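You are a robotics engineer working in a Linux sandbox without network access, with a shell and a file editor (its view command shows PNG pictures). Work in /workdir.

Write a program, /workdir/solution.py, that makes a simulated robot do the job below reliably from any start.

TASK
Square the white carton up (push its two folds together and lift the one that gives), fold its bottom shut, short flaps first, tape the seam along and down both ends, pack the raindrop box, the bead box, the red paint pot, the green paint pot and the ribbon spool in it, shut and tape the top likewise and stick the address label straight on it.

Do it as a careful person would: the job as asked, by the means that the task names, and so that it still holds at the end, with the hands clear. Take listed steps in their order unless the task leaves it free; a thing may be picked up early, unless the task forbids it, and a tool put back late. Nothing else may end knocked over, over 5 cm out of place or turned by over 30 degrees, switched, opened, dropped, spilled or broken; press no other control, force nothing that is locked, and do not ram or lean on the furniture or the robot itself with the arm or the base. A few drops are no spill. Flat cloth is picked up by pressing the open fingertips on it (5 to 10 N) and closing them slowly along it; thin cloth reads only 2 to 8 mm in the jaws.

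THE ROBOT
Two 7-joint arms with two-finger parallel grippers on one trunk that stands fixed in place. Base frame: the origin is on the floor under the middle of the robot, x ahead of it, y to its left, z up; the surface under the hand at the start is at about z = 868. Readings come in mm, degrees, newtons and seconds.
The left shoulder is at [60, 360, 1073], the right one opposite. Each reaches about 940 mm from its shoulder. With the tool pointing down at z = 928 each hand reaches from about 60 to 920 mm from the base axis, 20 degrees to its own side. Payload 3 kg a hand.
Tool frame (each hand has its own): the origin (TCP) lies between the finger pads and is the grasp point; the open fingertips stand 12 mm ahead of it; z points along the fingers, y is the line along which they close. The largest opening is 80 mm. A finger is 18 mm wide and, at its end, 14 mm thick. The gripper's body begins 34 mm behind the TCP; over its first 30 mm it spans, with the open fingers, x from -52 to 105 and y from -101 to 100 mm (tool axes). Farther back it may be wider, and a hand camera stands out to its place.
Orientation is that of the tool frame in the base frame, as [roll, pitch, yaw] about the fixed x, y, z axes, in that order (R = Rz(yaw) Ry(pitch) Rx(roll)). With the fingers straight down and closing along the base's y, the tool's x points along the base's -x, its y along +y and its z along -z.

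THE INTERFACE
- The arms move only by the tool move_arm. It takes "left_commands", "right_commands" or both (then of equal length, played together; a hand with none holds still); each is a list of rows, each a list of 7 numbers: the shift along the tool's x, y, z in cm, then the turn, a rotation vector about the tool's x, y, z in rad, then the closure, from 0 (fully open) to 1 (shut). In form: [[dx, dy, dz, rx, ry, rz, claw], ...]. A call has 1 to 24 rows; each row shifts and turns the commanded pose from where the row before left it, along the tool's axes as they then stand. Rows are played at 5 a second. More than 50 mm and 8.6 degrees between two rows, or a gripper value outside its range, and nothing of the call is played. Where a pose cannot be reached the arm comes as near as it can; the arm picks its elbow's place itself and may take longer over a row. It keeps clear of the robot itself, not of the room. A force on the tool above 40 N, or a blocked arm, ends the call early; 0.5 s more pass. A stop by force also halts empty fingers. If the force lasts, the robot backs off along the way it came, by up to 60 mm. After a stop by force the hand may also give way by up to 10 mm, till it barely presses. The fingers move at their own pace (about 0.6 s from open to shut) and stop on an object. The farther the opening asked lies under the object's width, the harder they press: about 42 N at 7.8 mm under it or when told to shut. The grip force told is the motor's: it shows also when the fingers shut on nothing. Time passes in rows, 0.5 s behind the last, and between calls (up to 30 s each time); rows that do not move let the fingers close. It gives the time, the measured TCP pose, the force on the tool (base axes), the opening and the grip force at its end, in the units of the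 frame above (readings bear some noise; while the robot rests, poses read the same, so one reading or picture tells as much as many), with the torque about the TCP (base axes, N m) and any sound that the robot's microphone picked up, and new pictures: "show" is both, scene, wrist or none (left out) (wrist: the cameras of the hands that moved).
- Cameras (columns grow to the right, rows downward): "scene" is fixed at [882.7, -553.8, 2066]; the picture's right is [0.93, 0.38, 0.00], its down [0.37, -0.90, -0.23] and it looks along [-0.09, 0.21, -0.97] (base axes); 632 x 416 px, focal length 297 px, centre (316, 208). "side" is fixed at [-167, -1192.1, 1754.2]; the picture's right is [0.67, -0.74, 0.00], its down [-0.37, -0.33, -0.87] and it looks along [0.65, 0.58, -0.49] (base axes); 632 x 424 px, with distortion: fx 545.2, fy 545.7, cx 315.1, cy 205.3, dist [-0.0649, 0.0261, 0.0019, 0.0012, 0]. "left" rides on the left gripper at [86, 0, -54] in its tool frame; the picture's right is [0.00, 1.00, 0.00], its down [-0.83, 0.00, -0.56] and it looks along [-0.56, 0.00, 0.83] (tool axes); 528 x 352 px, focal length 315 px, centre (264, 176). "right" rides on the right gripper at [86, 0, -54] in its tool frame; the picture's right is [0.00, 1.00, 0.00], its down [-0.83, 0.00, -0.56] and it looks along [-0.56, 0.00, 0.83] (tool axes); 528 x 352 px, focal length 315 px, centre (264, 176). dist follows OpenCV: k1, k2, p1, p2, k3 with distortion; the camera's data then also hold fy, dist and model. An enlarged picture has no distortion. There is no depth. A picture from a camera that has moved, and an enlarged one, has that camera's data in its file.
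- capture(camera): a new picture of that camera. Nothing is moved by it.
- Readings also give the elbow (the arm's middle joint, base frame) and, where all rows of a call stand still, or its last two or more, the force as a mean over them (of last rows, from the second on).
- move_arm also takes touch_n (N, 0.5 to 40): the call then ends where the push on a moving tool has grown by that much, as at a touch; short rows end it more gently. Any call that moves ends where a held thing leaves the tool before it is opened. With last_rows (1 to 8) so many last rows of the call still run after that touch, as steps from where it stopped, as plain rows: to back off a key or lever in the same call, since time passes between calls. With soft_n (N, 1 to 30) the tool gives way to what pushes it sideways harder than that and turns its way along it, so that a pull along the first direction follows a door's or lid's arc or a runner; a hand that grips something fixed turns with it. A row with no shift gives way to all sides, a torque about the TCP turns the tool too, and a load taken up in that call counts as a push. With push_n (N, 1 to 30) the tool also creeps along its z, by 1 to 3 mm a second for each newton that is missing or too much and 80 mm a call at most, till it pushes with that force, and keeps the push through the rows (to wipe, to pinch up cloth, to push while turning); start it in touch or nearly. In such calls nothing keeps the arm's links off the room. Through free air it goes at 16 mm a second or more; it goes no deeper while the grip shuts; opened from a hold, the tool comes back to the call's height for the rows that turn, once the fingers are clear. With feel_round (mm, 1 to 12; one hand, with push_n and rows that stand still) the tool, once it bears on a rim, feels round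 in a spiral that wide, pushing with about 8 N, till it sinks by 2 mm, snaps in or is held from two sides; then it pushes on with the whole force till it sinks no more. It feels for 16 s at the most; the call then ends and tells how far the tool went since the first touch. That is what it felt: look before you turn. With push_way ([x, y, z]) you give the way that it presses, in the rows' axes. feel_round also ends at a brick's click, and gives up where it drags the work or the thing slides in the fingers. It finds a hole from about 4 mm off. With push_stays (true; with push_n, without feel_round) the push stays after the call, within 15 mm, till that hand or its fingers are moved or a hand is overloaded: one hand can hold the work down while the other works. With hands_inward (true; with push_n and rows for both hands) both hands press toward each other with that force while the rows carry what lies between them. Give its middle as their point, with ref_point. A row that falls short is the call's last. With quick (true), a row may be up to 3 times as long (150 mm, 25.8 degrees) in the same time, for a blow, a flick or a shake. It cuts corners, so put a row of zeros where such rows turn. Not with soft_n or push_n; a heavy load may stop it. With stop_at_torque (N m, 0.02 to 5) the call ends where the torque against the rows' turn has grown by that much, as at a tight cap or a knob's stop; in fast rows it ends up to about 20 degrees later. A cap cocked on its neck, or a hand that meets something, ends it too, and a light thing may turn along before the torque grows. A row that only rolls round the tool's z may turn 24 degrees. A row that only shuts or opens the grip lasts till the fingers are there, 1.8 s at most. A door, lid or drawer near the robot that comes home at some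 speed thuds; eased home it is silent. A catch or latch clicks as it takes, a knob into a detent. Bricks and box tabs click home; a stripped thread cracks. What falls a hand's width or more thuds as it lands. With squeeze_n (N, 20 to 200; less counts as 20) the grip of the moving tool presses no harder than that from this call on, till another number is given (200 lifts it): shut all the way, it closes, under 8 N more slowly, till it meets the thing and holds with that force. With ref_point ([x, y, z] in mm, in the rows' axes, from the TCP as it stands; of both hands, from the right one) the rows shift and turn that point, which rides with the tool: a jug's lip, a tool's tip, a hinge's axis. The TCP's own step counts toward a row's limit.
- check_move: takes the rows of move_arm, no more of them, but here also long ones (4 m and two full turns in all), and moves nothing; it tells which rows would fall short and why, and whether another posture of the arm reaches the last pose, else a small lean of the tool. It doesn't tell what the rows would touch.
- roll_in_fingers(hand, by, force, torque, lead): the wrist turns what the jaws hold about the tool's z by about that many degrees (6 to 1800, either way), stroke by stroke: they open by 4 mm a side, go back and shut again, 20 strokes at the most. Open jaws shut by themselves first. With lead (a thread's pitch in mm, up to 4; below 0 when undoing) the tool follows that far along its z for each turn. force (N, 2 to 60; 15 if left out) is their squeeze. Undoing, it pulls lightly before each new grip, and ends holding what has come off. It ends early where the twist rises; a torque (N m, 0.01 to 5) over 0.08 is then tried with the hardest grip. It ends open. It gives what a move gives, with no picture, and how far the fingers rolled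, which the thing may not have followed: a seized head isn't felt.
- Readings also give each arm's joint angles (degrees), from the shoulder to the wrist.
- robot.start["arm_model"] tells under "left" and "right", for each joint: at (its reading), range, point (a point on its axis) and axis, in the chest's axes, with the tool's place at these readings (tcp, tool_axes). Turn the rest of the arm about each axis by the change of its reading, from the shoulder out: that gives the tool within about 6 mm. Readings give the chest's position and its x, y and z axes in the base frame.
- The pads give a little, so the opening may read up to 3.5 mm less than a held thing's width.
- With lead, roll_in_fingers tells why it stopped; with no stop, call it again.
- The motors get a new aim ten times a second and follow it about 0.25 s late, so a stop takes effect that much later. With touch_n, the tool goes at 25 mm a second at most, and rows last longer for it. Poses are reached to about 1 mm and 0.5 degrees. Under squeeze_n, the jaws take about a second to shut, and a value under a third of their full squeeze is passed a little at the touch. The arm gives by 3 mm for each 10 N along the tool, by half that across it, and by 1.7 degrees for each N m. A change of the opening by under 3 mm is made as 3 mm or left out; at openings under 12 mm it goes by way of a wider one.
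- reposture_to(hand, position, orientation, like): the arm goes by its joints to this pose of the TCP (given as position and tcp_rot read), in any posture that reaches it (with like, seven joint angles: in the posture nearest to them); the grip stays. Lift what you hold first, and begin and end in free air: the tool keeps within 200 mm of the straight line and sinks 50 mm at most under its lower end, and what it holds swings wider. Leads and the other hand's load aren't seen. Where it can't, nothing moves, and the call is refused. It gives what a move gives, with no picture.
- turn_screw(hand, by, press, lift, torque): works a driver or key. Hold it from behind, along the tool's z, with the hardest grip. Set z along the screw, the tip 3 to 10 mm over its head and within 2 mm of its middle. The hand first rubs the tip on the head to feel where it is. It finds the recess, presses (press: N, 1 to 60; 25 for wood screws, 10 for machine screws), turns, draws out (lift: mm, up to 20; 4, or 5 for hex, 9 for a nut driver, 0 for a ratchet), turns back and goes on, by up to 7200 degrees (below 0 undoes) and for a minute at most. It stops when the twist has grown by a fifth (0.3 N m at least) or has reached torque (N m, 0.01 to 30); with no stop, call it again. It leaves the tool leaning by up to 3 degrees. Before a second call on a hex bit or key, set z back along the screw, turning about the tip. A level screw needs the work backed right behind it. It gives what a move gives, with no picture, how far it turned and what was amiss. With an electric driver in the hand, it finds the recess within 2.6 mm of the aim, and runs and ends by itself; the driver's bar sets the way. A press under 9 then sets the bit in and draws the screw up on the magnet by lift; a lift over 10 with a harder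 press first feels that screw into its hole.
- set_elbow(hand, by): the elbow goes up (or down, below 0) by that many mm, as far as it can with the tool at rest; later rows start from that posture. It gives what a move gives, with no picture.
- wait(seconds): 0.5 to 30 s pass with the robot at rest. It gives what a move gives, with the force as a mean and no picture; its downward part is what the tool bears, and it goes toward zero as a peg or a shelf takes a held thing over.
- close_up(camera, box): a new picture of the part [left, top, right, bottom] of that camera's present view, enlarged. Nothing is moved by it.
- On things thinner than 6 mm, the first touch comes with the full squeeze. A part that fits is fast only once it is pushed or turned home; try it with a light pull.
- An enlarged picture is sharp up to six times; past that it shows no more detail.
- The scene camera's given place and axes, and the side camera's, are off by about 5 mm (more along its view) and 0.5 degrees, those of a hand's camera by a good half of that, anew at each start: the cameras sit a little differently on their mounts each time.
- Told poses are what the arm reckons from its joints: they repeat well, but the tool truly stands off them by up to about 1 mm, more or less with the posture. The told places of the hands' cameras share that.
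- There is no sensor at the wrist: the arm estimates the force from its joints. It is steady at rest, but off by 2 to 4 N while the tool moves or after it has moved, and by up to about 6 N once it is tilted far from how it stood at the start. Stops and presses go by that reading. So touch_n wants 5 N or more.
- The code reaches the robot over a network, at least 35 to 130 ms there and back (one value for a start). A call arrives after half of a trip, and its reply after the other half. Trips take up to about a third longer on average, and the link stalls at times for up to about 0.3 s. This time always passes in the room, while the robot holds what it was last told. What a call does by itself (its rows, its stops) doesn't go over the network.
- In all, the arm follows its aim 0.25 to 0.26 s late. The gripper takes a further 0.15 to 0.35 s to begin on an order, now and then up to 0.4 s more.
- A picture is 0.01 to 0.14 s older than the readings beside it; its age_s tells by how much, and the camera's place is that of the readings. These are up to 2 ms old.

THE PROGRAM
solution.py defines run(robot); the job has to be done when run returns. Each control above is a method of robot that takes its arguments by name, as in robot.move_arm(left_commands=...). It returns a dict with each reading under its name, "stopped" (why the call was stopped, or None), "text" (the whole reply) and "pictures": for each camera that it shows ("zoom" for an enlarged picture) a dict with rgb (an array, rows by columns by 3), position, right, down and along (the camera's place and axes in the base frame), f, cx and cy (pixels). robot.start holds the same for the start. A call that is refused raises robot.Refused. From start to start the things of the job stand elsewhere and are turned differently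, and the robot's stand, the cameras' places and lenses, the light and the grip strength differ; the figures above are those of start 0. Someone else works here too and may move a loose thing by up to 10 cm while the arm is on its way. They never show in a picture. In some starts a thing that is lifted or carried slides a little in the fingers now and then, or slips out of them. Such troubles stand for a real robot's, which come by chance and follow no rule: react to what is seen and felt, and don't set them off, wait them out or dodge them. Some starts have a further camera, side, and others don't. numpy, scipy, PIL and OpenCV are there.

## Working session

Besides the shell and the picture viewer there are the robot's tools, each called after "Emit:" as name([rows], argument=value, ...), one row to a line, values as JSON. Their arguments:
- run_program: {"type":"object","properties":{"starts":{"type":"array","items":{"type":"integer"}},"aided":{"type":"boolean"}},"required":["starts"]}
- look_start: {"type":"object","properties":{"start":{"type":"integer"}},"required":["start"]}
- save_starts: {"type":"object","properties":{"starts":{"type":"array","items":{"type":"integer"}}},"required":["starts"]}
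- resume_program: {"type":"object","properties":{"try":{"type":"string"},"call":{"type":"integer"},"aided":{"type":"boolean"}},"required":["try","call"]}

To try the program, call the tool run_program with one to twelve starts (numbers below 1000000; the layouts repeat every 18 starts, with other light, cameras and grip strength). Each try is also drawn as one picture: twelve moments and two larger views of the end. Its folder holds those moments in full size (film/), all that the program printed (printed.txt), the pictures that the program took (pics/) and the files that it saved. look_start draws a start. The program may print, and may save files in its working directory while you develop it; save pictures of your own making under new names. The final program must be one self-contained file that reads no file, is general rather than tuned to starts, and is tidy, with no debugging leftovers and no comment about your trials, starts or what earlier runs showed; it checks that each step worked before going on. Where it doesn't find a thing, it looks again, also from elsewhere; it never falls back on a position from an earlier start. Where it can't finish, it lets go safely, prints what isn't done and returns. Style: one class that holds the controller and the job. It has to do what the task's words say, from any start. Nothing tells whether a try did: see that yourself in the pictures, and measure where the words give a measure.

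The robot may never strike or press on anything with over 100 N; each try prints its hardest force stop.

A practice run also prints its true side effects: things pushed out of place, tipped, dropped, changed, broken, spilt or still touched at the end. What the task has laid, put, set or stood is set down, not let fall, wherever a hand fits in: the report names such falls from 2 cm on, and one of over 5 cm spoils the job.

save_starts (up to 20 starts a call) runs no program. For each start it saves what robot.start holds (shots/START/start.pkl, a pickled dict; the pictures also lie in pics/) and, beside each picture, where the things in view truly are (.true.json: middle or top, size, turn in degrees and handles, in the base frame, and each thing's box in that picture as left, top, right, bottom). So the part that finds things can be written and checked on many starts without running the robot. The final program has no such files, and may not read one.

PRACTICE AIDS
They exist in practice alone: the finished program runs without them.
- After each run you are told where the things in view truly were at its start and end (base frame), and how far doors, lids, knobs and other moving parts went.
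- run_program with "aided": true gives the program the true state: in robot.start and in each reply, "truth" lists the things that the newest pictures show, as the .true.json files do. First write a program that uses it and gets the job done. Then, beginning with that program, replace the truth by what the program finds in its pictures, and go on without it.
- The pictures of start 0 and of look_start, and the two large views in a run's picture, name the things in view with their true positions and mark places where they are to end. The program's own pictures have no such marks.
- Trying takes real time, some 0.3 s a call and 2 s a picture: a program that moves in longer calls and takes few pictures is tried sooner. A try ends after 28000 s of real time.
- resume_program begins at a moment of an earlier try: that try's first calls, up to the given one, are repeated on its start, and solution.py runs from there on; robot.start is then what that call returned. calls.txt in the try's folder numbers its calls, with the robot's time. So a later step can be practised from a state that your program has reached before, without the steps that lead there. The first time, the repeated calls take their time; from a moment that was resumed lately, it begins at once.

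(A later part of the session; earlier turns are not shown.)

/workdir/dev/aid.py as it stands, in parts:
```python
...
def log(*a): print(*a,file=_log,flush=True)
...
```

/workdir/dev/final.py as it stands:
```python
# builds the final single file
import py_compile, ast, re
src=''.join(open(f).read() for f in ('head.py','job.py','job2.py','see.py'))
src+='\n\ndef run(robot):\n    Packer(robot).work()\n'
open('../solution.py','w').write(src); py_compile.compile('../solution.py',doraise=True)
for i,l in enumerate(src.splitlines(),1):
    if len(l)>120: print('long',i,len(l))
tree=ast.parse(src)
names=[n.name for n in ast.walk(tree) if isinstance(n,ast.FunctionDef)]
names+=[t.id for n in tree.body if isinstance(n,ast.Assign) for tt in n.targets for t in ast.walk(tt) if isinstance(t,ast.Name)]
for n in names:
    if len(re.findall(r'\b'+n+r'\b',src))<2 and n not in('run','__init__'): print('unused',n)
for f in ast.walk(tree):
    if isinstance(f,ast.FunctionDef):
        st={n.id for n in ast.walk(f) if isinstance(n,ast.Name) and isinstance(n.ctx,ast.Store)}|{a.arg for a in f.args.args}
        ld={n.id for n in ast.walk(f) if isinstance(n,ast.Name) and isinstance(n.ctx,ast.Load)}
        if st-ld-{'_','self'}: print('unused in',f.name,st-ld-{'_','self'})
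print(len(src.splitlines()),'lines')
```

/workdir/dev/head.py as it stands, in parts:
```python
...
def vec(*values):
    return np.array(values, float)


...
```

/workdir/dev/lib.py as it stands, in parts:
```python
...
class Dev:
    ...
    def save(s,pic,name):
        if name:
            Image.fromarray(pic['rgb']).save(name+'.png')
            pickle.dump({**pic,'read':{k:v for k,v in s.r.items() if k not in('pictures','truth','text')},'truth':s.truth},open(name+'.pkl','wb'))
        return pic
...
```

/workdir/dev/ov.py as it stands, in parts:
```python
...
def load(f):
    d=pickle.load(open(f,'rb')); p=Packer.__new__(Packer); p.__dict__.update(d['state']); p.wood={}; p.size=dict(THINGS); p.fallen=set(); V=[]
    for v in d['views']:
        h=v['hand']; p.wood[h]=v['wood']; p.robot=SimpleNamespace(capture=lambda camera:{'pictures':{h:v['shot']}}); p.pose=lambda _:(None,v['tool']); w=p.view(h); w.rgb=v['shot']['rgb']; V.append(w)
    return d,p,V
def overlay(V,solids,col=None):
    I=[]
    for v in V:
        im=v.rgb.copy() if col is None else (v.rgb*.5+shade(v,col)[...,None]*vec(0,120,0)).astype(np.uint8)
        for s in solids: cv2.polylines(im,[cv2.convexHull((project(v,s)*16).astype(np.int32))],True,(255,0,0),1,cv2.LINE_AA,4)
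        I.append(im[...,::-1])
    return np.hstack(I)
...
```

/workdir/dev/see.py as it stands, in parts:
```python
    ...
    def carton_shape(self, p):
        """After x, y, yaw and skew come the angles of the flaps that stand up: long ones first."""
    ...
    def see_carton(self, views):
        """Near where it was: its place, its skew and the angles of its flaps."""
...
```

Emit:
run_program(starts=[7013,7002,6021,7010], aided=true)

```text
start 7013: the program ran to its end; ended at 1469 s after 917 calls; force stops 0; side effects: none; picture: runs/116_start7013/film.png
truly, at the start (base frame, mm): white carton middle [660.0, -130.0, 870.0], turned -90.0 degrees; raindrop box middle [707.0, 53.0, 884.0], turned -52.0 degrees; white carton inside top [620.0, -130.0, 971.0], turned -90.0 degrees; bead box middle [682.0, 155.0, 885.0], turned -31.0 degrees; red paint pot middle [522.0, 42.0, 890.0], turned -37.0 degrees; green paint pot middle [527.0, 277.0, 890.0], turned 173.0 degrees; ribbon spool middle [711.0, 240.0, 881.0], turned -138.0 degrees; address label middle [808.0, 100.0, 943.0], turned -90.0 degrees; white carton back bottom flap middle [564.0, -330.0, 881.0], turned to 0.0 degrees (shut 90.0, open 0.0); white carton back wall middle [660.0, -330.0, 881.0], turned to 178.0 degrees (shut 90.0, open 0.0); white carton right bottom flap middle [568.0, -345.0, 873.0], turned to -0.0 degrees (shut 90.0, open 0.0); white carton right wall middle [660.0, -345.0, 873.0], turned to 2.0 degrees (shut 90.0, open 0.0); white carton front bottom flap middle [564.0, -130.0, 870.0], turned to 0.0 degrees (shut 90.0, open 0.0); white carton left bottom flap middle [568.0, -115.0, 877.0], turned to 0.0 degrees (shut 90.0, open 0.0); white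 carton back top flap middle [756.0, -330.0, 881.0], turned to 0.0 degrees (shut 90.0, open 0.0); white carton left wall middle [660.0, -115.0, 877.0], turned to 2.0 degrees (shut 90.0, open 0.0)
truly, at the end (base frame, mm): white carton middle [604.0, -25.0, 915.0], turned 11.0 degrees; raindrop box middle [634.0, -183.0, 891.0], turned -170.0 degrees; white carton inside top [623.0, -125.0, 876.0], turned 11.0 degrees; bead box middle [610.0, -54.0, 893.0], turned -80.0 degrees; red paint pot middle [648.0, -110.0, 898.0], turned 17.0 degrees; green paint pot middle [597.0, -118.0, 898.0], turned -42.0 degrees; ribbon spool middle [631.0, -163.0, 920.0], turned 152.0 degrees; address label middle [614.0, -76.0, 963.0], turned -80.0 degrees
truly, parts that move: white carton back bottom flap turns from 90 (shut) to 0 (open) degrees: 0 at the start, -23 to 90.2 on the way, 90 at the end; white carton back wall turns from 90 (shut) to 0 (open) degrees: 178 at the start, 83.5 to 178 on the way, 90.2 at the end; white carton right bottom flap turns from 90 (shut) to 0 (open) degrees: -0 at the start, -1 to 105.8 on the way, 89.8 at the end; white carton right wall turns from 90 (shut) to 0 (open) degrees: 2 at the start, 2 to 96.5 on the way, 89.8 at the end; white carton front bottom flap turns from 90 (shut) to 0 (open) degrees: 0 at the start, -22.3 to 90.2 on the way, 90 at the end; white carton left bottom flap turns from 90 (shut) to 0 (open) degrees: 0 at the start, -0.3 to 105.9 on the way, 89.8 at the end; white carton back top flap turns from 90 (shut) to 0 (open) degrees: 0 at the start, -17.2 to 90.2 on the way, 89.7 at the end; white carton left wall turns from 90 (shut) to 0 (open) degrees: 2 at the start, 2 to 96.5 on the way, 89.8 at the end

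start 7002: the program ran to its end; ended at 1509 s after 984 calls; force stops 0; side effects: none; picture: runs/116_start7002/film.png
truly, at the start (base frame, mm): white carton middle [710.0, -180.0, 870.0], turned -90.0 degrees; raindrop box middle [727.0, -8.0, 884.0], turned -114.0 degrees; white carton inside top [670.0, -180.0, 971.0], turned -90.0 degrees; bead box middle [681.0, 227.0, 885.0], turned -100.0 degrees; red paint pot middle [606.0, 247.0, 890.0], turned -168.0 degrees; green paint pot middle [767.0, 183.0, 890.0], turned 91.0 degrees; ribbon spool middle [631.0, -23.0, 881.0], turned -124.0 degrees; address label middle [858.0, 50.0, 943.0], turned -90.0 degrees; white carton left bottom flap middle [618.0, -165.0, 877.0], turned to 0.0 degrees (shut 90.0, open 0.0); white carton front bottom flap middle [614.0, -180.0, 870.0], turned to 0.0 degrees (shut 90.0, open 0.0); white carton back bottom flap middle [614.0, -380.0, 881.0], turned to 0.0 degrees (shut 90.0, open 0.0); white carton right bottom flap middle [617.0, -395.0, 873.0], turned to -0.0 degrees (shut 90.0, open 0.0); white carton left wall middle [710.0, -165.0, 877.0], turned to 2.0 degrees (shut 90.0, open 0.0); white carton back wall middle [710.0, -380.0, 881.0], turned to 178.0 degrees (shut 90.0, open 0.0); white carton right wall middle [710.0, -395.0, 873.0], turned to 2.0 degrees (shut 90.0, open 0.0); white carton left top flap middle [802.0, -165.0, 877.0], turned to 0.0 degrees (shut 90.0, open 0.0)
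truly, at the end (base frame, mm): white carton middle [626.0, -37.0, 915.0], turned 8.0 degrees; raindrop box middle [645.0, -195.0, 891.0], turned -172.0 degrees; white carton inside top [639.0, -138.0, 876.0], turned 8.0 degrees; bead box middle [628.0, -66.0, 893.0], turned 97.0 degrees; red paint pot middle [661.0, -124.0, 898.0], turned -155.0 degrees; green paint pot middle [611.0, -131.0, 898.0], turned -116.0 degrees; ribbon spool middle [643.0, -177.0, 920.0], turned 173.0 degrees; address label middle [630.0, -89.0, 963.0], turned -82.0 degrees
truly, parts that move: white carton left bottom flap turns from 90 (shut) to 0 (open) degrees: 0 at the start, 0 to 107.5 on the way, 89.8 at the end; white carton front bottom flap turns from 90 (shut) to 0 (open) degrees: 0 at the start, -23.7 to 90.2 on the way, 90 at the end; white carton back bottom flap turns from 90 (shut) to 0 (open) degrees: 0 at the start, -24.1 to 90.2 on the way, 90 at the end; white carton right bottom flap turns from 90 (shut) to 0 (open) degrees: -0 at the start, -0 to 106.7 on the way, 89.8 at the end; white carton left wall turns from 90 (shut) to 0 (open) degrees: 2 at the start, 2 to 104.7 on the way, 90 at the end; white carton back wall turns from 90 (shut) to 0 (open) degrees: 178 at the start, 75.3 to 178 on the way, 90 at the end; white carton right wall turns from 90 (shut) to 0 (open) degrees: 2 at the start, 2 to 104.7 on the way, 90 at the end; white carton left top flap turns from 90 (shut) to 0 (open) degrees: 0 at the start, 0 to 103.2 on the way, 89.8 at the end

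start 6021: the program ran to its end; ended at 1404 s after 894 calls; force stops 0; side effects: none; picture: runs/116_start6021/film.png
truly, at the start (base frame, mm): white carton middle [725.0, -197.0, 870.0], turned -104.0 degrees; raindrop box middle [730.0, 9.0, 884.0], turned 17.0 degrees; white carton inside top [687.0, -187.0, 971.0], turned -104.0 degrees; bead box middle [701.0, 164.0, 885.0], turned -5.0 degrees; red paint pot middle [647.0, 241.0, 890.0], turned 9.0 degrees; green paint pot middle [520.0, 59.0, 890.0], turned 46.0 degrees; ribbon spool middle [606.0, 117.0, 881.0], turned -147.0 degrees; address label middle [871.0, -29.0, 943.0], turned -88.0 degrees; white carton back bottom flap middle [582.0, -366.0, 881.0], turned to 0.0 degrees (shut 90.0, open 0.0); white carton right bottom flap middle [582.0, -382.0, 873.0], turned to -0.0 degrees (shut 90.0, open 0.0); white carton back wall middle [676.0, -390.0, 881.0], turned to 178.0 degrees (shut 90.0, open 0.0); white carton right wall middle [672.0, -405.0, 873.0], turned to 2.0 degrees (shut 90.0, open 0.0); white carton front bottom flap middle [632.0, -173.0, 870.0], turned to 0.0 degrees (shut 90.0, open 0.0); white carton left bottom flap middle [640.0, -159.0, 877.0], turned to 0.0 degrees (shut 90.0, open 0.0); white carton left wall middle [729.0, -182.0, 877.0], turned to 2.0 degrees (shut 90.0, open 0.0); white carton back top flap middle [769.0, -414.0, 881.0], turned to 0.0 degrees (shut 90.0, open 0.0)
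truly, at the end (base frame, mm): white carton middle [582.0, -82.0, 915.0], turned 9.0 degrees; raindrop box middle [611.0, -238.0, 891.0], turned 9.0 degrees; white carton inside top [599.0, -183.0, 876.0], turned 9.0 degrees; bead box middle [591.0, -110.0, 893.0], turned 100.0 degrees; red paint pot middle [626.0, -166.0, 898.0], turned 63.0 degrees; green paint pot middle [574.0, -176.0, 898.0], turned -100.0 degrees; ribbon spool middle [609.0, -222.0, 920.0], turned 132.0 degrees; address label middle [592.0, -133.0, 963.0], turned -80.0 degrees; white carton left top flap middle [536.0, -192.0, 957.0], turned to 89.8 degrees (shut 90.0, open 0.0); white carton back top flap middle [612.0, -232.0, 961.0], turned to 89.7 degrees (shut 90.0, open 0.0); white carton left wall middle [486.0, -202.0, 915.0], turned to 88.5 degrees (shut 90.0, open 0.0); white carton back wall middle [620.0, -282.0, 915.0], turned to 91.5 degrees (shut 90.0, open 0.0)
truly, parts that move: white carton back bottom flap turns from 90 (shut) to 0 (open) degrees: 0 at the start, -24.1 to 90.2 on the way, 90 at the end; white carton right bottom flap turns from 90 (shut) to 0 (open) degrees: -0 at the start, -0.4 to 106.3 on the way, 89.8 at the end; white carton back wall turns from 90 (shut) to 0 (open) degrees: 178 at the start, 75.9 to 178 on the way, 91.5 at the end; white carton right wall turns from 90 (shut) to 0 (open) degrees: 2 at the start, 2 to 104.1 on the way, 88.5 at the end; white carton front bottom flap turns from 90 (shut) to 0 (open) degrees: 0 at the start, -23.1 to 90.2 on the way, 90 at the end; white carton left bottom flap turns from 90 (shut) to 0 (open) degrees: 0 at the start, 0 to 107.6 on the way, 89.8 at the end; white carton left wall turns from 90 (shut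) to 0 (open) degrees: 2 at the start, 2 to 104.1 on the way, 88.5 at the end; white carton back top flap turns from 90 (shut) to 0 (open) degrees: 0 at the start, -17.6 to 90.2 on the way, 89.7 at the end

start 7010: the program ran to its end; ended at 1437 s after 905 calls; force stops 0; side effects: none; picture: runs/116_start7010/film.png
truly, at the start (base frame, mm): raindrop box middle [450.0, 10.0, 884.0], turned -150.0 degrees; white carton inside top [520.0, -280.0, 971.0], turned -90.0 degrees; bead box middle [606.0, -15.0, 885.0], turned -148.0 degrees; red paint pot middle [426.0, 121.0, 890.0], turned 10.0 degrees; green paint pot middle [607.0, 82.0, 890.0], turned 20.0 degrees; ribbon spool middle [508.0, 117.0, 881.0], turned 32.0 degrees; address label middle [708.0, -50.0, 943.0], turned -90.0 degrees; open cardboard box middle [667.0, 478.0, 988.0], turned -87.0 degrees; white carton left bottom flap middle [468.0, -265.0, 877.0], turned to 0.0 degrees (shut 90.0, open 0.0); white carton left wall middle [560.0, -265.0, 877.0], turned to 2.0 degrees (shut 90.0, open 0.0); white carton front bottom flap middle [464.0, -280.0, 870.0], turned to 0.0 degrees (shut 90.0, open 0.0); white carton back bottom flap middle [464.0, -480.0, 881.0], turned to 0.0 degrees (shut 90.0, open 0.0); white carton back wall middle [560.0, -480.0, 881.0], turned to 178.0 degrees (shut 90.0, open 0.0); white carton left top flap middle [652.0, -265.0, 877.0], turned to 0.0 degrees (shut 90.0, open 0.0); white carton front top flap middle [656.0, -280.0, 870.0], turned to 0.0 degrees (shut 90.0, open 0.0); white carton right bottom flap middle [468.0, -495.0, 873.0], turned to -0.0 degrees (shut 90.0, open 0.0)
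truly, at the end (base frame, mm): white carton middle [506.0, -153.0, 915.0], turned 15.0 degrees; raindrop box middle [545.0, -305.0, 891.0], turned 15.0 degrees; white carton inside top [531.0, -252.0, 876.0], turned 15.0 degrees; bead box middle [514.0, -182.0, 893.0], turned -76.0 degrees; red paint pot middle [554.0, -236.0, 898.0], turned 69.0 degrees; green paint pot middle [504.0, -248.0, 898.0], turned 168.0 degrees; ribbon spool middle [542.0, -291.0, 920.0], turned -43.0 degrees; address label middle [514.0, -204.0, 963.0], turned -75.0 degrees; white carton left top flap middle [467.0, -268.0, 957.0], turned to 89.8 degrees (shut 90.0, open 0.0); white carton back top flap middle [545.0, -301.0, 961.0], turned to 89.7 degrees (shut 90.0, open 0.0); white carton left wall middle [418.0, -281.0, 915.0], turned to 89.8 degrees (shut 90.0, open 0.0); white carton back wall middle [557.0, -350.0, 915.0], turned to 90.2 degrees (shut 90.0, open 0.0); open cardboard box middle [667.0, 478.0, 988.0], turned -87.0 degrees; white carton front top flap middle [518.0, -202.0, 961.0], turned to 90.0 degrees (shut 90.0, open 0.0); white carton left bottom flap middle [467.0, -268.0, 873.0], turned to 89.8 degrees (shut 90.0, open 0.0); white carton right top flap middle [596.0, -235.0, 957.0], turned to 89.8 degrees (shut 90.0, open 0.0)
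truly, parts that move: white carton left bottom flap turns from 90 (shut) to 0 (open) degrees: 0 at the start, 0 to 106.6 on the way, 89.8 at the end; white carton left wall turns from 90 (shut) to 0 (open) degrees: 2 at the start, 2 to 104.8 on the way, 89.8 at the end; white carton front bottom flap turns from 90 (shut) to 0 (open) degrees: 0 at the start, -23.3 to 90.2 on the way, 90 at the end; white carton back bottom flap turns from 90 (shut) to 0 (open) degrees: 0 at the start, -24.5 to 90.2 on the way, 90 at the end; white carton back wall turns from 90 (shut) to 0 (open) degrees: 178 at the start, 75.2 to 178 on the way, 90.2 at the end; white carton left top flap turns from 90 (shut) to 0 (open) degrees: 0 at the start, 0 to 103.2 on the way, 89.8 at the end; white carton front top flap turns from 90 (shut) to 0 (open) degrees: 0 at the start, -17 to 90.2 on the way, 90 at the end; white carton right bottom flap turns from 90 (shut) to 0 (open) degrees: -0 at the start, -0.7 to 105.9 on the way, 89.8 at the end
```

```bash
cd /workdir/dev; ./T 116; python3 - <<'EOF'
import glob
from PIL import Image,ImageDraw
fs=sorted(glob.glob('/workdir/runs/116*/a*_behind.png'))
W=Image.new('RGB',(400*4,267*2))
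for i,f in enumerate(fs):
    im=Image.open(f).resize((400,267)); ImageDraw.Draw(im).text((3,3),f[14:],fill=(255,255,0)); W.paste(im,(400*(i//2),267*(i%2)))
W.save('/workdir/pics/s.png')
EOF
grep -h "NOTE behind" ../runs/116*/log.txt
```

```text
## 116_start6021
tape NOTE behind 1.0 [90.7 0.9 147.7]
aside SEE red paint pot 1 [-6.7 0.8 -0. ] (([640.3, 241.8]), 0.0)
aside SEE ribbon spool 1 [6.3 -0.5 0. ] (([612.3, 116.5]), 0.0)
label label 0.2 0 [963.0, 963.0] [-0.1 50.5 1.2]
## 116_start7002
erect SEE ribbon spool 1 [8.8 -4.9 0. ] (([662.8, 131.1]), 0.0)
tape NOTE behind 0.99 [82.6 -3.7 142.4]
label label 1.2 0 [963.0, 963.0] [-2.7 52.3 1.2]
## 116_start7010
plan SEE red paint pot 6 None None
erect SEE red paint pot 1 [-8.6 5.3 -0. ] (([417.4, 126.3]), 0.0)
tape NOTE behind 1.0 [86.6 -0.4 153.6]
label label 0.5 0 [963.0, 963.0] [-7.4 51. 1.2]
## 116_start7013
shut SEE carton 2 [-16.4 1.4 -0.8] (([605.5, -126.1]), 8.2)
tape NOTE behind 1.0 [89.9 3.3 145.6]
label label -0.8 0 [963.0, 963.0] [-0.8 49. 1.2]
NOTE behind 1.0 [ 90.7   0.9 147.7]
NOTE behind 1.0 [ 89.6   1.6 147.4]
NOTE behind 0.99 [ 82.6  -3.7 142.4]
NOTE behind 0.98 [ 83.   -3.5 142.6]
NOTE behind 1.0 [ 86.6  -0.4 153.6]
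NOTE behind 1.0 [ 87.1  -1.1 153.4]
NOTE behind 1.0 [ 89.9   3.3 145.6]
NOTE behind 1.0 [ 90.2   0.3 144.8]
```

View /workdir/pics/s.png

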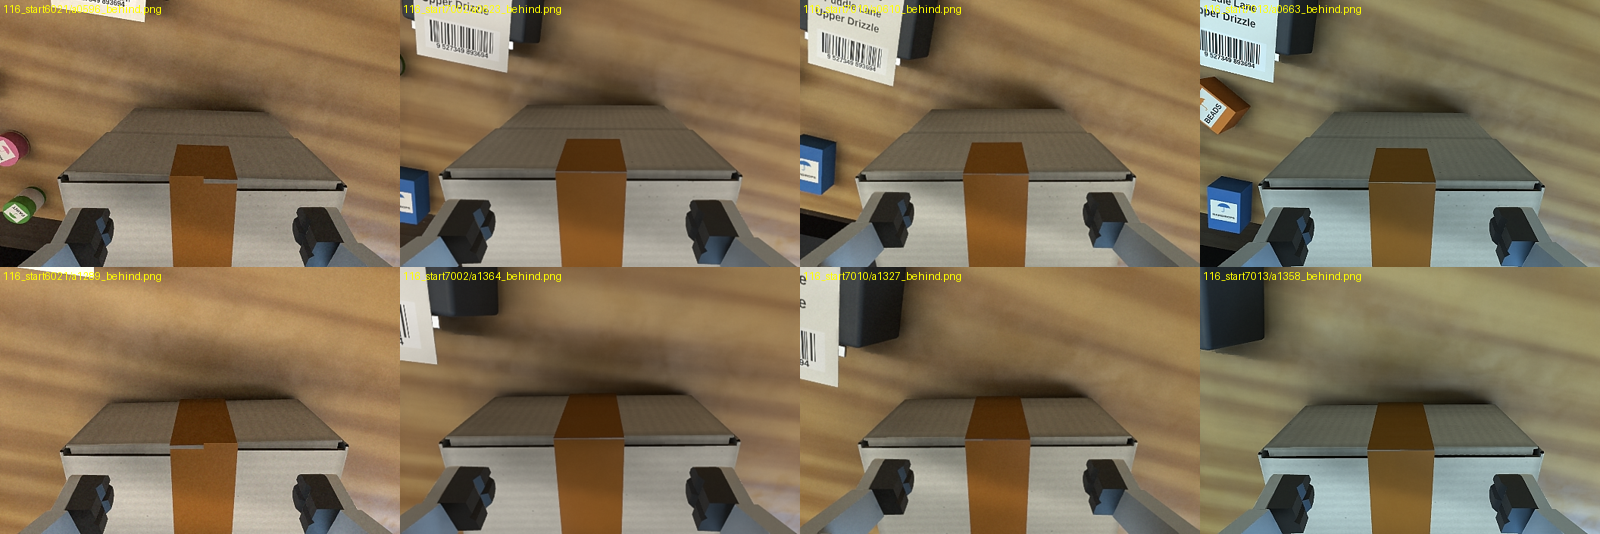

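```bash
cd /workdir/dev; grep -n "SEE carton\|SKEW\|^==" ../runs/116_start7013/log.txt | cut -c1-170 | head -30; cat > v18.py <<'EOF'
from ov import *
ims=[]
for f in sorted(glob.glob('/workdir/runs/116_start7013/v*_carton.pkl'))[:4]:
    d,p,V=load(f); c,yaw=d['true']; p.flaps=d['args'][0]
    r=p.see_carton(V); fm=p.floor_muted; p.floor_muted=lambda v:v; o=p.see_carton(V)
    print(f[-16:],c,yaw,'new',r[0][0]-c,round(r[0][1]-yaw,1),round(r[1],1),r[2],'old',o[0][0]-c,round(o[0][1]-yaw,1),round(o[1],1),o[2])
    if abs(r[0][0]-c)[0]>10: ims.append(np.vstack([overlay(V,p.carton_shape([*r[0][0][:2],r[0][1],r[1],*r[2]]),col) for col in (None,'white')]))
cv2.imwrite('/workdir/pics/s.png',np.hstack(ims))
from PIL import Image
for f in sorted(glob.glob('/workdir/runs/116*/a*_behind.png')):
    rgb=np.array(Image.open(f)).astype(np.float32)+4; w=np.median(rgb[20:100,250:500].reshape(-1,3),0); l=np.log(rgb/w*vec(1.26,1,.66))
    print(f[-30:],'bare wall red,blue',(l[200:212,150:200,0]-l[200:212,150:200,1]).mean().round(2),(l[200:212,150:200,2]-l[200:212,150:200,1]).mean().round(2),'tape',(l[205:215,250:290,0]-l[205:215,250:290,1]).mean().round(2))
EOF
python3 v18.py
```

```text
1:== plan t=0.0
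16:== erect t=12.3
180:== shut t=261.4
188:SEE carton 2 [ 2.3  4.3 -0.1] (array([ 594.9, -124.2]), 87.9)
189:SKEW 2.0 [0. 0. 0. 0.]  C[ 491 -125 1014] y-92 t90 lw92
218:SEE carton 2 [-16.4   1.4  -0.8] (array([ 605.5, -126.1]), 8.2)
219:SKEW -9.8 [-17. -17.   0.   0.]  C[ 606  -27 1014] y-171 t90 bb-15 fb-15 lw80
247:SEE carton 2 [2.7 2.2 0.4] (array([ 621.8, -123.5]), 8.4)
248:SKEW -0.5 [-17. -17.   0.   0.]  C[ 605  -25 1014] y-172 t90 bb-15 fb-15 lw90
316:SEE carton 2 [-0.4  0.5 -0.2] (array([ 617.2, -123.2]), 13.8)
317:SKEW -1.3 [52.2 52.2]  C[ 593  -25 1014] y-166 t90 bb53 rb89 fb53 lb89 lw89
318:== tape t=490.6
440:SEE carton 2 [ 0.7 -1.   0.3] (array([ 617.3, -124.7]), 14.3)
441:SKEW -0.1 []  C[ 592  -25 1014] y-166 t90 bb90 rb90 fb90 lb90 lw90
452:== flip t=670.3
496:== aside t=718.1
516:SEE carton 2 [ 0.7  0.2 -0.4] (array([ 615., -125.]), 14.6)
517:SKEW 0.4 [0. 0. 0. 0.]  C[588 -27 915] y15 t90 bb90 rb90 fb90 lb90 lw90
543:SEE carton 2 [-0.   0.8 -0.4] (array([ 583.6, -120.7]), 87.6)
544:SKEW 0.4 [0. 0. 0. 0.]  C[ 482 -118  915] y88 t90 bb90 rb90 fb90 lb90 lw90
545:== pack t=797.5
658:== shut2 t=1004.2
663:SEE carton 2 [ 0.2  0.6 -0.6] (array([ 583.8, -120.9]), 87.4)
664:SKEW 0.7 [0. 0. 0. 0.]  C[ 482 -118  915] y88 t90 bb90 rb90 fb90 lb90 lw90
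699:SEE carton 2 [1.8 0.2 0.1] (array([ 623.7, -125.2]), 9.1)
700:SKEW -0.1 [-17. -17.   0.   0.]  C[606 -25 915] y9 t90 bb90 rb90 fb90 lb90 bt-15 lw90 ft-14
778:SEE carton 2 [1.8 0.7 0.2] (array([ 622.5, -123.4]), 10.2)
779:SKEW 0.1 [53.2 51.7]  C[603 -24 915] y10 t90 bb90 rb90 fb90 lb90 bt52 lw90 lt88 ft52 rt88
780:== tape2 t=1188.1
900:SEE carton 2 [ 0.8  0.2 -0.1] (array([ 624.2, -123.6]), 10.9)
/v022_carton.pkl [ 592.6 -128.5 1014. ] 88.0 new [   2.3    4.3 -146. ] -0.1 2.0 [0. 0. 0. 0.] old [   2.3    4.3 -146. ] -0.1 2.0 [0. 0. 0. 0.]
/v023_carton.pkl [ 621.9 -127.4 1014. ] 9.0 new [ -16.4    1.4 -146. ] -0.8 -9.8 [-17. -17.   0.   0.] old [ -16.4    1.4 -146. ] -0.8 -9.8 [-17. -17.   0.   0.]
/v024_carton.pkl [ 619.2 -125.7 1014. ] 7.999999999999995 new [   2.7    2.2 -146. ] 0.4 -0.5 [-17. -17.   0.   0.] old [   2.7    2.2 -146. ] 0.4 -0.5 [-17. -17.   0.   0.]
/v025_carton.pkl [ 617.6 -123.7 1014. ] 14.000000000000007 new [  -0.4    0.5 -146. ] -0.2 -1.3 [52.2 52.2] old [  -0.4    0.5 -146. ] -0.2 -1.3 [52.2 52.2]
116_start6021/a0596_behind.png bare wall red,blue 0.13 -0.23 tape 0.51
116_start6021/a1289_behind.png bare wall red,blue 0.16 -0.26 tape 0.56
116_start7002/a0623_behind.png bare wall red,blue 0.13 -0.24 tape 0.52
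116_start7002/a1364_behind.png bare wall red,blue 0.17 -0.29 tape 0.58
116_start7010/a0610_behind.png bare wall red,blue 0.12 -0.22 tape 0.52
116_start7010/a1327_behind.png bare wall red,blue 0.13 -0.25 tape 0.53
116_start7013/a0663_behind.png bare wall red,blue 0.11 -0.22 tape 0.5
116_start7013/a1358_behind.png bare wall red,blue 0.16 -0.25 tape 0.56
```

View /workdir/pics/s.png

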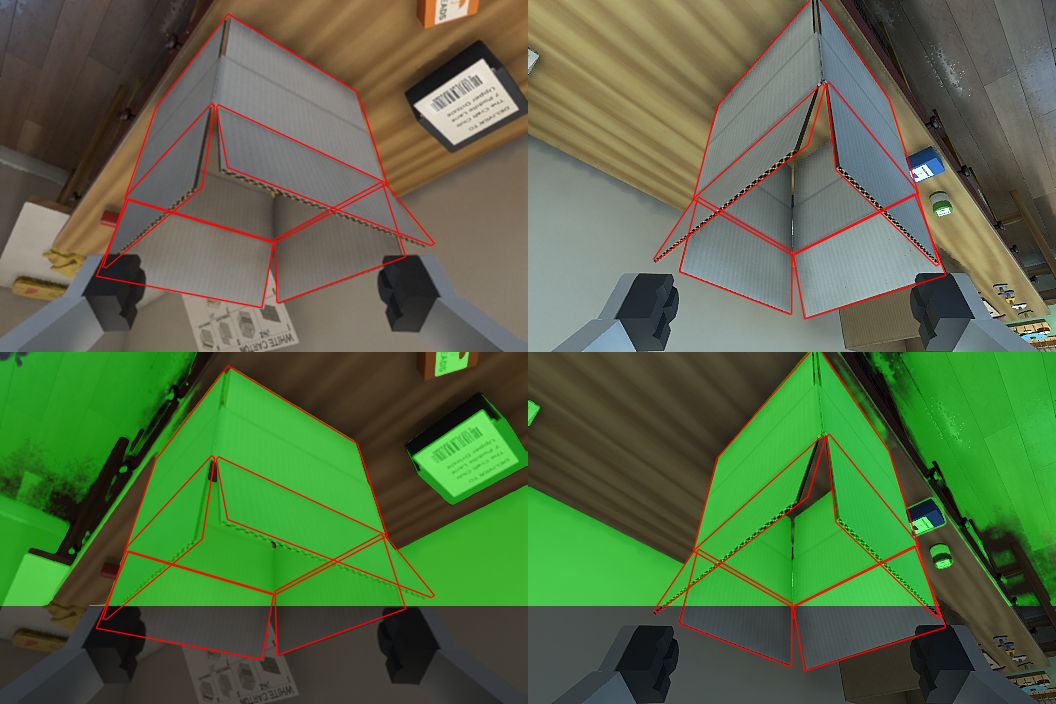

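```bash
cd /workdir/dev; python3 final.py; cp head.py job.py job2.py see.py aid.py bak/; cp ../solution.py bak/solution_117.py
```

```text
1660 lines
```

Emit:
run_program(starts=[8011,8013,8014,8017,8018,8019,8020,8021,8022,8024,8025,8026])

```text
start 8011: the program ran to its end; ended at 1357 s after 868 calls; force stops 0; side effects: none; picture: runs/117_start8011/film.png
truly, at the start (base frame, mm): raindrop box middle [635.0, 225.0, 884.0], turned -89.0 degrees; white carton inside top [571.0, -238.0, 971.0], turned -89.0 degrees; bead box middle [565.0, 88.0, 885.0], turned 86.0 degrees; red paint pot middle [813.0, -142.0, 890.0], turned -177.0 degrees; green paint pot middle [663.0, 37.0, 890.0], turned 67.0 degrees; ribbon spool middle [628.0, -52.0, 881.0], turned -79.0 degrees; address label middle [765.0, 21.0, 943.0], turned -98.0 degrees; white carton back bottom flap middle [518.0, -439.0, 881.0], turned to 0.0 degrees (shut 90.0, open 0.0); white carton back wall middle [615.0, -437.0, 881.0], turned to 178.0 degrees (shut 90.0, open 0.0); white carton left bottom flap middle [518.0, -224.0, 877.0], turned to 0.0 degrees (shut 90.0, open 0.0); white carton left wall middle [610.0, -222.0, 877.0], turned to 2.0 degrees (shut 90.0, open 0.0); white carton front bottom flap middle [514.0, -239.0, 870.0], turned to 0.0 degrees (shut 90.0, open 0.0); white carton back top flap middle [711.0, -435.0, 881.0], turned to 0.0 degrees (shut 90.0, open 0.0); white carton left top flap middle [702.0, -220.0, 877.0], turned to 0.0 degrees (shut 90.0, open 0.0); white carton front top flap middle [707.0, -235.0, 870.0], turned to 0.0 degrees (shut 90.0, open 0.0); label feeder middle [787.0, 18.0, 905.0], turned -98.0 degrees
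truly, at the end (base frame, mm): white carton middle [551.0, -97.0, 915.0], turned 13.0 degrees; raindrop box middle [585.0, -251.0, 891.0], turned -167.0 degrees; white carton inside top [573.0, -196.0, 876.0], turned 13.0 degrees; bead box middle [558.0, -125.0, 893.0], turned -77.0 degrees; green paint pot middle [545.0, -191.0, 898.0], turned 24.0 degrees; ribbon spool middle [581.0, -234.0, 920.0], turned -117.0 degrees; address label middle [561.0, -148.0, 963.0], turned -78.0 degrees; white carton left top flap middle [509.0, -211.0, 957.0], turned to 89.8 degrees (shut 90.0, open 0.0); white carton back top flap middle [585.0, -246.0, 961.0], turned to 89.7 degrees (shut 90.0, open 0.0); white carton left wall middle [460.0, -222.0, 915.0], turned to 89.9 degrees (shut 90.0, open 0.0); white carton back wall middle [596.0, -296.0, 915.0], turned to 90.1 degrees (shut 90.0, open 0.0); open cardboard box middle [717.0, 528.0, 988.0], turned -87.0 degrees; red tape gun middle [607.0, -625.0, 897.0], turned 13.0 degrees
truly, parts that move: white carton back bottom flap turns from 90 (shut) to 0 (open) degrees: 0 at the start, -24 to 90.2 on the way, 90 at the end; white carton back wall turns from 90 (shut) to 0 (open) degrees: 178 at the start, 75.4 to 178 on the way, 90.1 at the end; white carton left bottom flap turns from 90 (shut) to 0 (open) degrees: 0 at the start, 0 to 106.8 on the way, 89.8 at the end; white carton left wall turns from 90 (shut) to 0 (open) degrees: 2 at the start, 2 to 104.6 on the way, 89.9 at the end; white carton front bottom flap turns from 90 (shut) to 0 (open) degrees: 0 at the start, -23.2 to 90.2 on the way, 90 at the end; white carton back top flap turns from 90 (shut) to 0 (open) degrees: 0 at the start, -16.9 to 90.2 on the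 way, 89.7 at the end; white carton left top flap turns from 90 (shut) to 0 (open) degrees: 0 at the start, -0.1 to 103.2 on the way, 89.8 at the end; white carton front top flap turns from 90 (shut) to 0 (open) degrees: 0 at the start, -16.9 to 90.2 on the way, 90 at the end
The carton is packed, taped and labelled.

start 8013: the program ran to its end; ended at 1501 s after 916 calls; force stops 0; side effects: none; picture: runs/117_start8013/film.png
truly, at the start (base frame, mm): white carton middle [610.0, -245.0, 870.0], turned -93.0 degrees; raindrop box middle [646.0, -61.0, 884.0], turned -24.0 degrees; white carton inside top [571.0, -243.0, 971.0], turned -93.0 degrees; bead box middle [727.0, 41.0, 885.0], turned -145.0 degrees; red paint pot middle [523.0, -15.0, 890.0], turned -58.0 degrees; green paint pot middle [520.0, 229.0, 890.0], turned -169.0 degrees; ribbon spool middle [517.0, 145.0, 881.0], turned -143.0 degrees; address label middle [816.0, -88.0, 943.0], turned -86.0 degrees; white carton left wall middle [611.0, -230.0, 877.0], turned to 2.0 degrees (shut 90.0, open 0.0); white carton left bottom flap middle [519.0, -225.0, 877.0], turned to 0.0 degrees (shut 90.0, open 0.0); white carton front bottom flap middle [514.0, -240.0, 870.0], turned to 0.0 degrees (shut 90.0, open 0.0); white carton back wall middle [600.0, -445.0, 881.0], turned to 178.0 degrees (shut 90.0, open 0.0); white carton left top flap middle [703.0, -235.0, 877.0], turned to 0.0 degrees (shut 90.0, open 0.0); white carton back bottom flap middle [504.0, -440.0, 881.0], turned to 0.0 degrees (shut 90.0, open 0.0); white carton front top flap middle [707.0, -250.0, 870.0], turned to 0.0 degrees (shut 90.0, open 0.0); white carton right wall middle [599.0, -460.0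, 873.0], turned to 2.0 degrees (shut 90.0, open 0.0)
truly, at the end (base frame, mm): white carton middle [497.0, -179.0, 915.0], turned 12.0 degrees; raindrop box middle [534.0, -334.0, 891.0], turned -168.0 degrees; white carton inside top [519.0, -278.0, 876.0], turned 12.0 degrees; bead box middle [507.0, -207.0, 893.0], turned 102.0 degrees; red paint pot middle [545.0, -262.0, 898.0], turned 69.0 degrees; green paint pot middle [498.0, -274.0, 898.0], turned -95.0 degrees; ribbon spool middle [530.0, -317.0, 920.0], turned 140.0 degrees; address label middle [506.0, -232.0, 963.0], turned -77.0 degrees; white carton left top flap middle [457.0, -290.0, 957.0], turned to 89.8 degrees (shut 90.0, open 0.0); white carton back top flap middle [535.0, -327.0, 961.0], turned to 89.6 degrees (shut 90.0, open 0.0); white carton left wall middle [407.0, -302.0, 915.0], turned to 88.2 degrees (shut 90.0, open 0.0); white carton back wall middle [546.0, -376.0, 915.0], turned to 91.8 degrees (shut 90.0, open 0.0); white carton front top flap middle [508.0, -228.0, 961.0], turned to 90.0 degrees (shut 90.0, open 0.0); white carton right top flap middle [587.0, -265.0, 957.0], turned to 89.8 degrees (shut 90.0, open 0.0); white carton left bottom flap middle [457.0, -290.0, 873.0], turned to 89.8 degrees (shut 90.0, open 0.0); white carton back bottom flap middle [535.0, -327.0, 870.0], turned to 90.0 degrees (shut 90.0, open 0.0)
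truly, parts that move: white carton left wall turns from 90 (shut) to 0 (open) degrees: 2 at the start, 2 to 105.4 on the way, 88.2 at the end; white carton left bottom flap turns from 90 (shut) to 0 (open) degrees: 0 at the start, 0 to 107.1 on the way, 89.8 at the end; white carton front bottom flap turns from 90 (shut) to 0 (open) degrees: 0 at the start, -24.6 to 90.2 on the way, 90 at the end; white carton back wall turns from 90 (shut) to 0 (open) degrees: 178 at the start, 74.6 to 178 on the way, 91.8 at the end; white carton left top flap turns from 90 (shut) to 0 (open) degrees: 0 at the start, -0.1 to 103.2 on the way, 89.8 at the end; white carton back bottom flap turns from 90 (shut) to 0 (open) degrees: 0 at the start, -24.1 to 90.2 on the way, 90 at the end; white carton front top flap turns from 90 (shut) to 0 (open) degrees: 0 at the start, -17.2 to 90.2 on the way, 90 at the end; white carton right wall turns from 90 (shut) to 0 (open) degrees: 2 at the start, 2 to 105.4 on the way, 88.2 at the end
Setback: the green paint pot slipped out
The carton is packed, taped and labelled.

start 8014: the program ran to its end; ended at 1656 s after 1025 calls; force stops 0; side effects: none; picture: runs/117_start8014/film.png
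truly, at the start (base frame, mm): white carton middle [543.0, -219.0, 870.0], turned -70.0 degrees; raindrop box middle [488.0, 1.0, 884.0], turned 112.0 degrees; white carton inside top [506.0, -233.0, 971.0], turned -70.0 degrees; bead box middle [730.0, 78.0, 885.0], turned -44.0 degrees; red paint pot middle [597.0, -11.0, 890.0], turned 131.0 degrees; green paint pot middle [773.0, -174.0, 890.0], turned -84.0 degrees; ribbon spool middle [619.0, 100.0, 881.0], turned -98.0 degrees; address label middle [754.0, -50.0, 943.0], turned -90.0 degrees; white carton left wall middle [538.0, -205.0, 877.0], turned to 2.0 degrees (shut 90.0, open 0.0); white carton left bottom flap middle [452.0, -237.0, 877.0], turned to 0.0 degrees (shut 90.0, open 0.0); white carton front bottom flap middle [453.0, -253.0, 870.0], turned to 0.0 degrees (shut 90.0, open 0.0); white carton back wall middle [613.0, -407.0, 881.0], turned to 178.0 degrees (shut 90.0, open 0.0); white carton back bottom flap middle [523.0, -440.0, 881.0], turned to 0.0 degrees (shut 90.0, open 0.0); white carton left top flap middle [625.0, -173.0, 877.0], turned to 0.0 degrees (shut 90.0, open 0.0); white carton right wall middle [619.0, -421.0, 873.0], turned to 2.0 degrees (shut 90.0, open 0.0); white carton front top flap middle [634.0, -186.0, 870.0], turned to 0.0 degrees (shut 90.0, open 0.0)
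truly, at the end (base frame, mm): white carton middle [518.0, -153.0, 915.0], turned 13.0 degrees; raindrop box middle [555.0, -304.0, 891.0], turned -167.0 degrees; white carton inside top [541.0, -252.0, 876.0], turned 13.0 degrees; bead box middle [527.0, -183.0, 893.0], turned 103.0 degrees; red paint pot middle [566.0, -236.0, 898.0], turned -80.0 degrees; green paint pot middle [516.0, -247.0, 898.0], turned -25.0 degrees; ribbon spool middle [553.0, -292.0, 920.0], turned 173.0 degrees; address label middle [529.0, -205.0, 963.0], turned -76.0 degrees; white carton left top flap middle [478.0, -266.0, 957.0], turned to 89.8 degrees (shut 90.0, open 0.0); white carton back top flap middle [555.0, -301.0, 961.0], turned to 89.7 degrees (shut 90.0, open 0.0); white carton left wall middle [428.0, -278.0, 915.0], turned to 89.4 degrees (shut 90.0, open 0.0); white carton back wall middle [566.0, -351.0, 915.0], turned to 90.6 degrees (shut 90.0, open 0.0); white carton front top flap middle [530.0, -202.0, 961.0], turned to 90.0 degrees (shut 90.0, open 0.0); open cardboard box middle [717.0, 478.0, 988.0], turned -87.0 degrees; white carton left bottom flap middle [478.0, -266.0, 873.0], turned to 89.8 degrees (shut 90.0, open 0.0); white carton right top flap middle [607.0, -237.0, 957.0], turned to 89.8 degrees (shut 90.0, open 0.0)
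truly, parts that move: white carton left wall turns from 90 (shut) to 0 (open) degrees: 2 at the start, 2 to 104.7 on the way, 89.4 at the end; white carton left bottom flap turns from 90 (shut) to 0 (open) degrees: 0 at the start, 0 to 106.6 on the way, 89.8 at the end; white carton front bottom flap turns from 90 (shut) to 0 (open) degrees: 0 at the start, -23.7 to 90.2 on the way, 90 at the end; white carton back wall turns from 90 (shut) to 0 (open) degrees: 178 at the start, 75.3 to 178 on the way, 90.6 at the end; white carton back bottom flap turns from 90 (shut) to 0 (open) degrees: 0 at the start, -24.1 to 90.2 on the way, 90 at the end; white carton left top flap turns from 90 (shut) to 0 (open) degrees: 0 at the start, -0.1 to 103.2 on the way, 89.8 at the end; white carton right wall turns from 90 (shut) to 0 (open) degrees: 2 at the start, 2 to 104.7 on the way, 89.4 at the end; white carton front top flap turns from 90 (shut) to 0 (open) degrees: 0 at the start, -17.1 to 90.2 on the way, 90 at the end
Setback: the tape gun has slipped in the jaws
Setback: stopped in row 9 (right hand): the held thing left the tool; the commanded pose is now the measured one
The carton is packed, taped and labelled.

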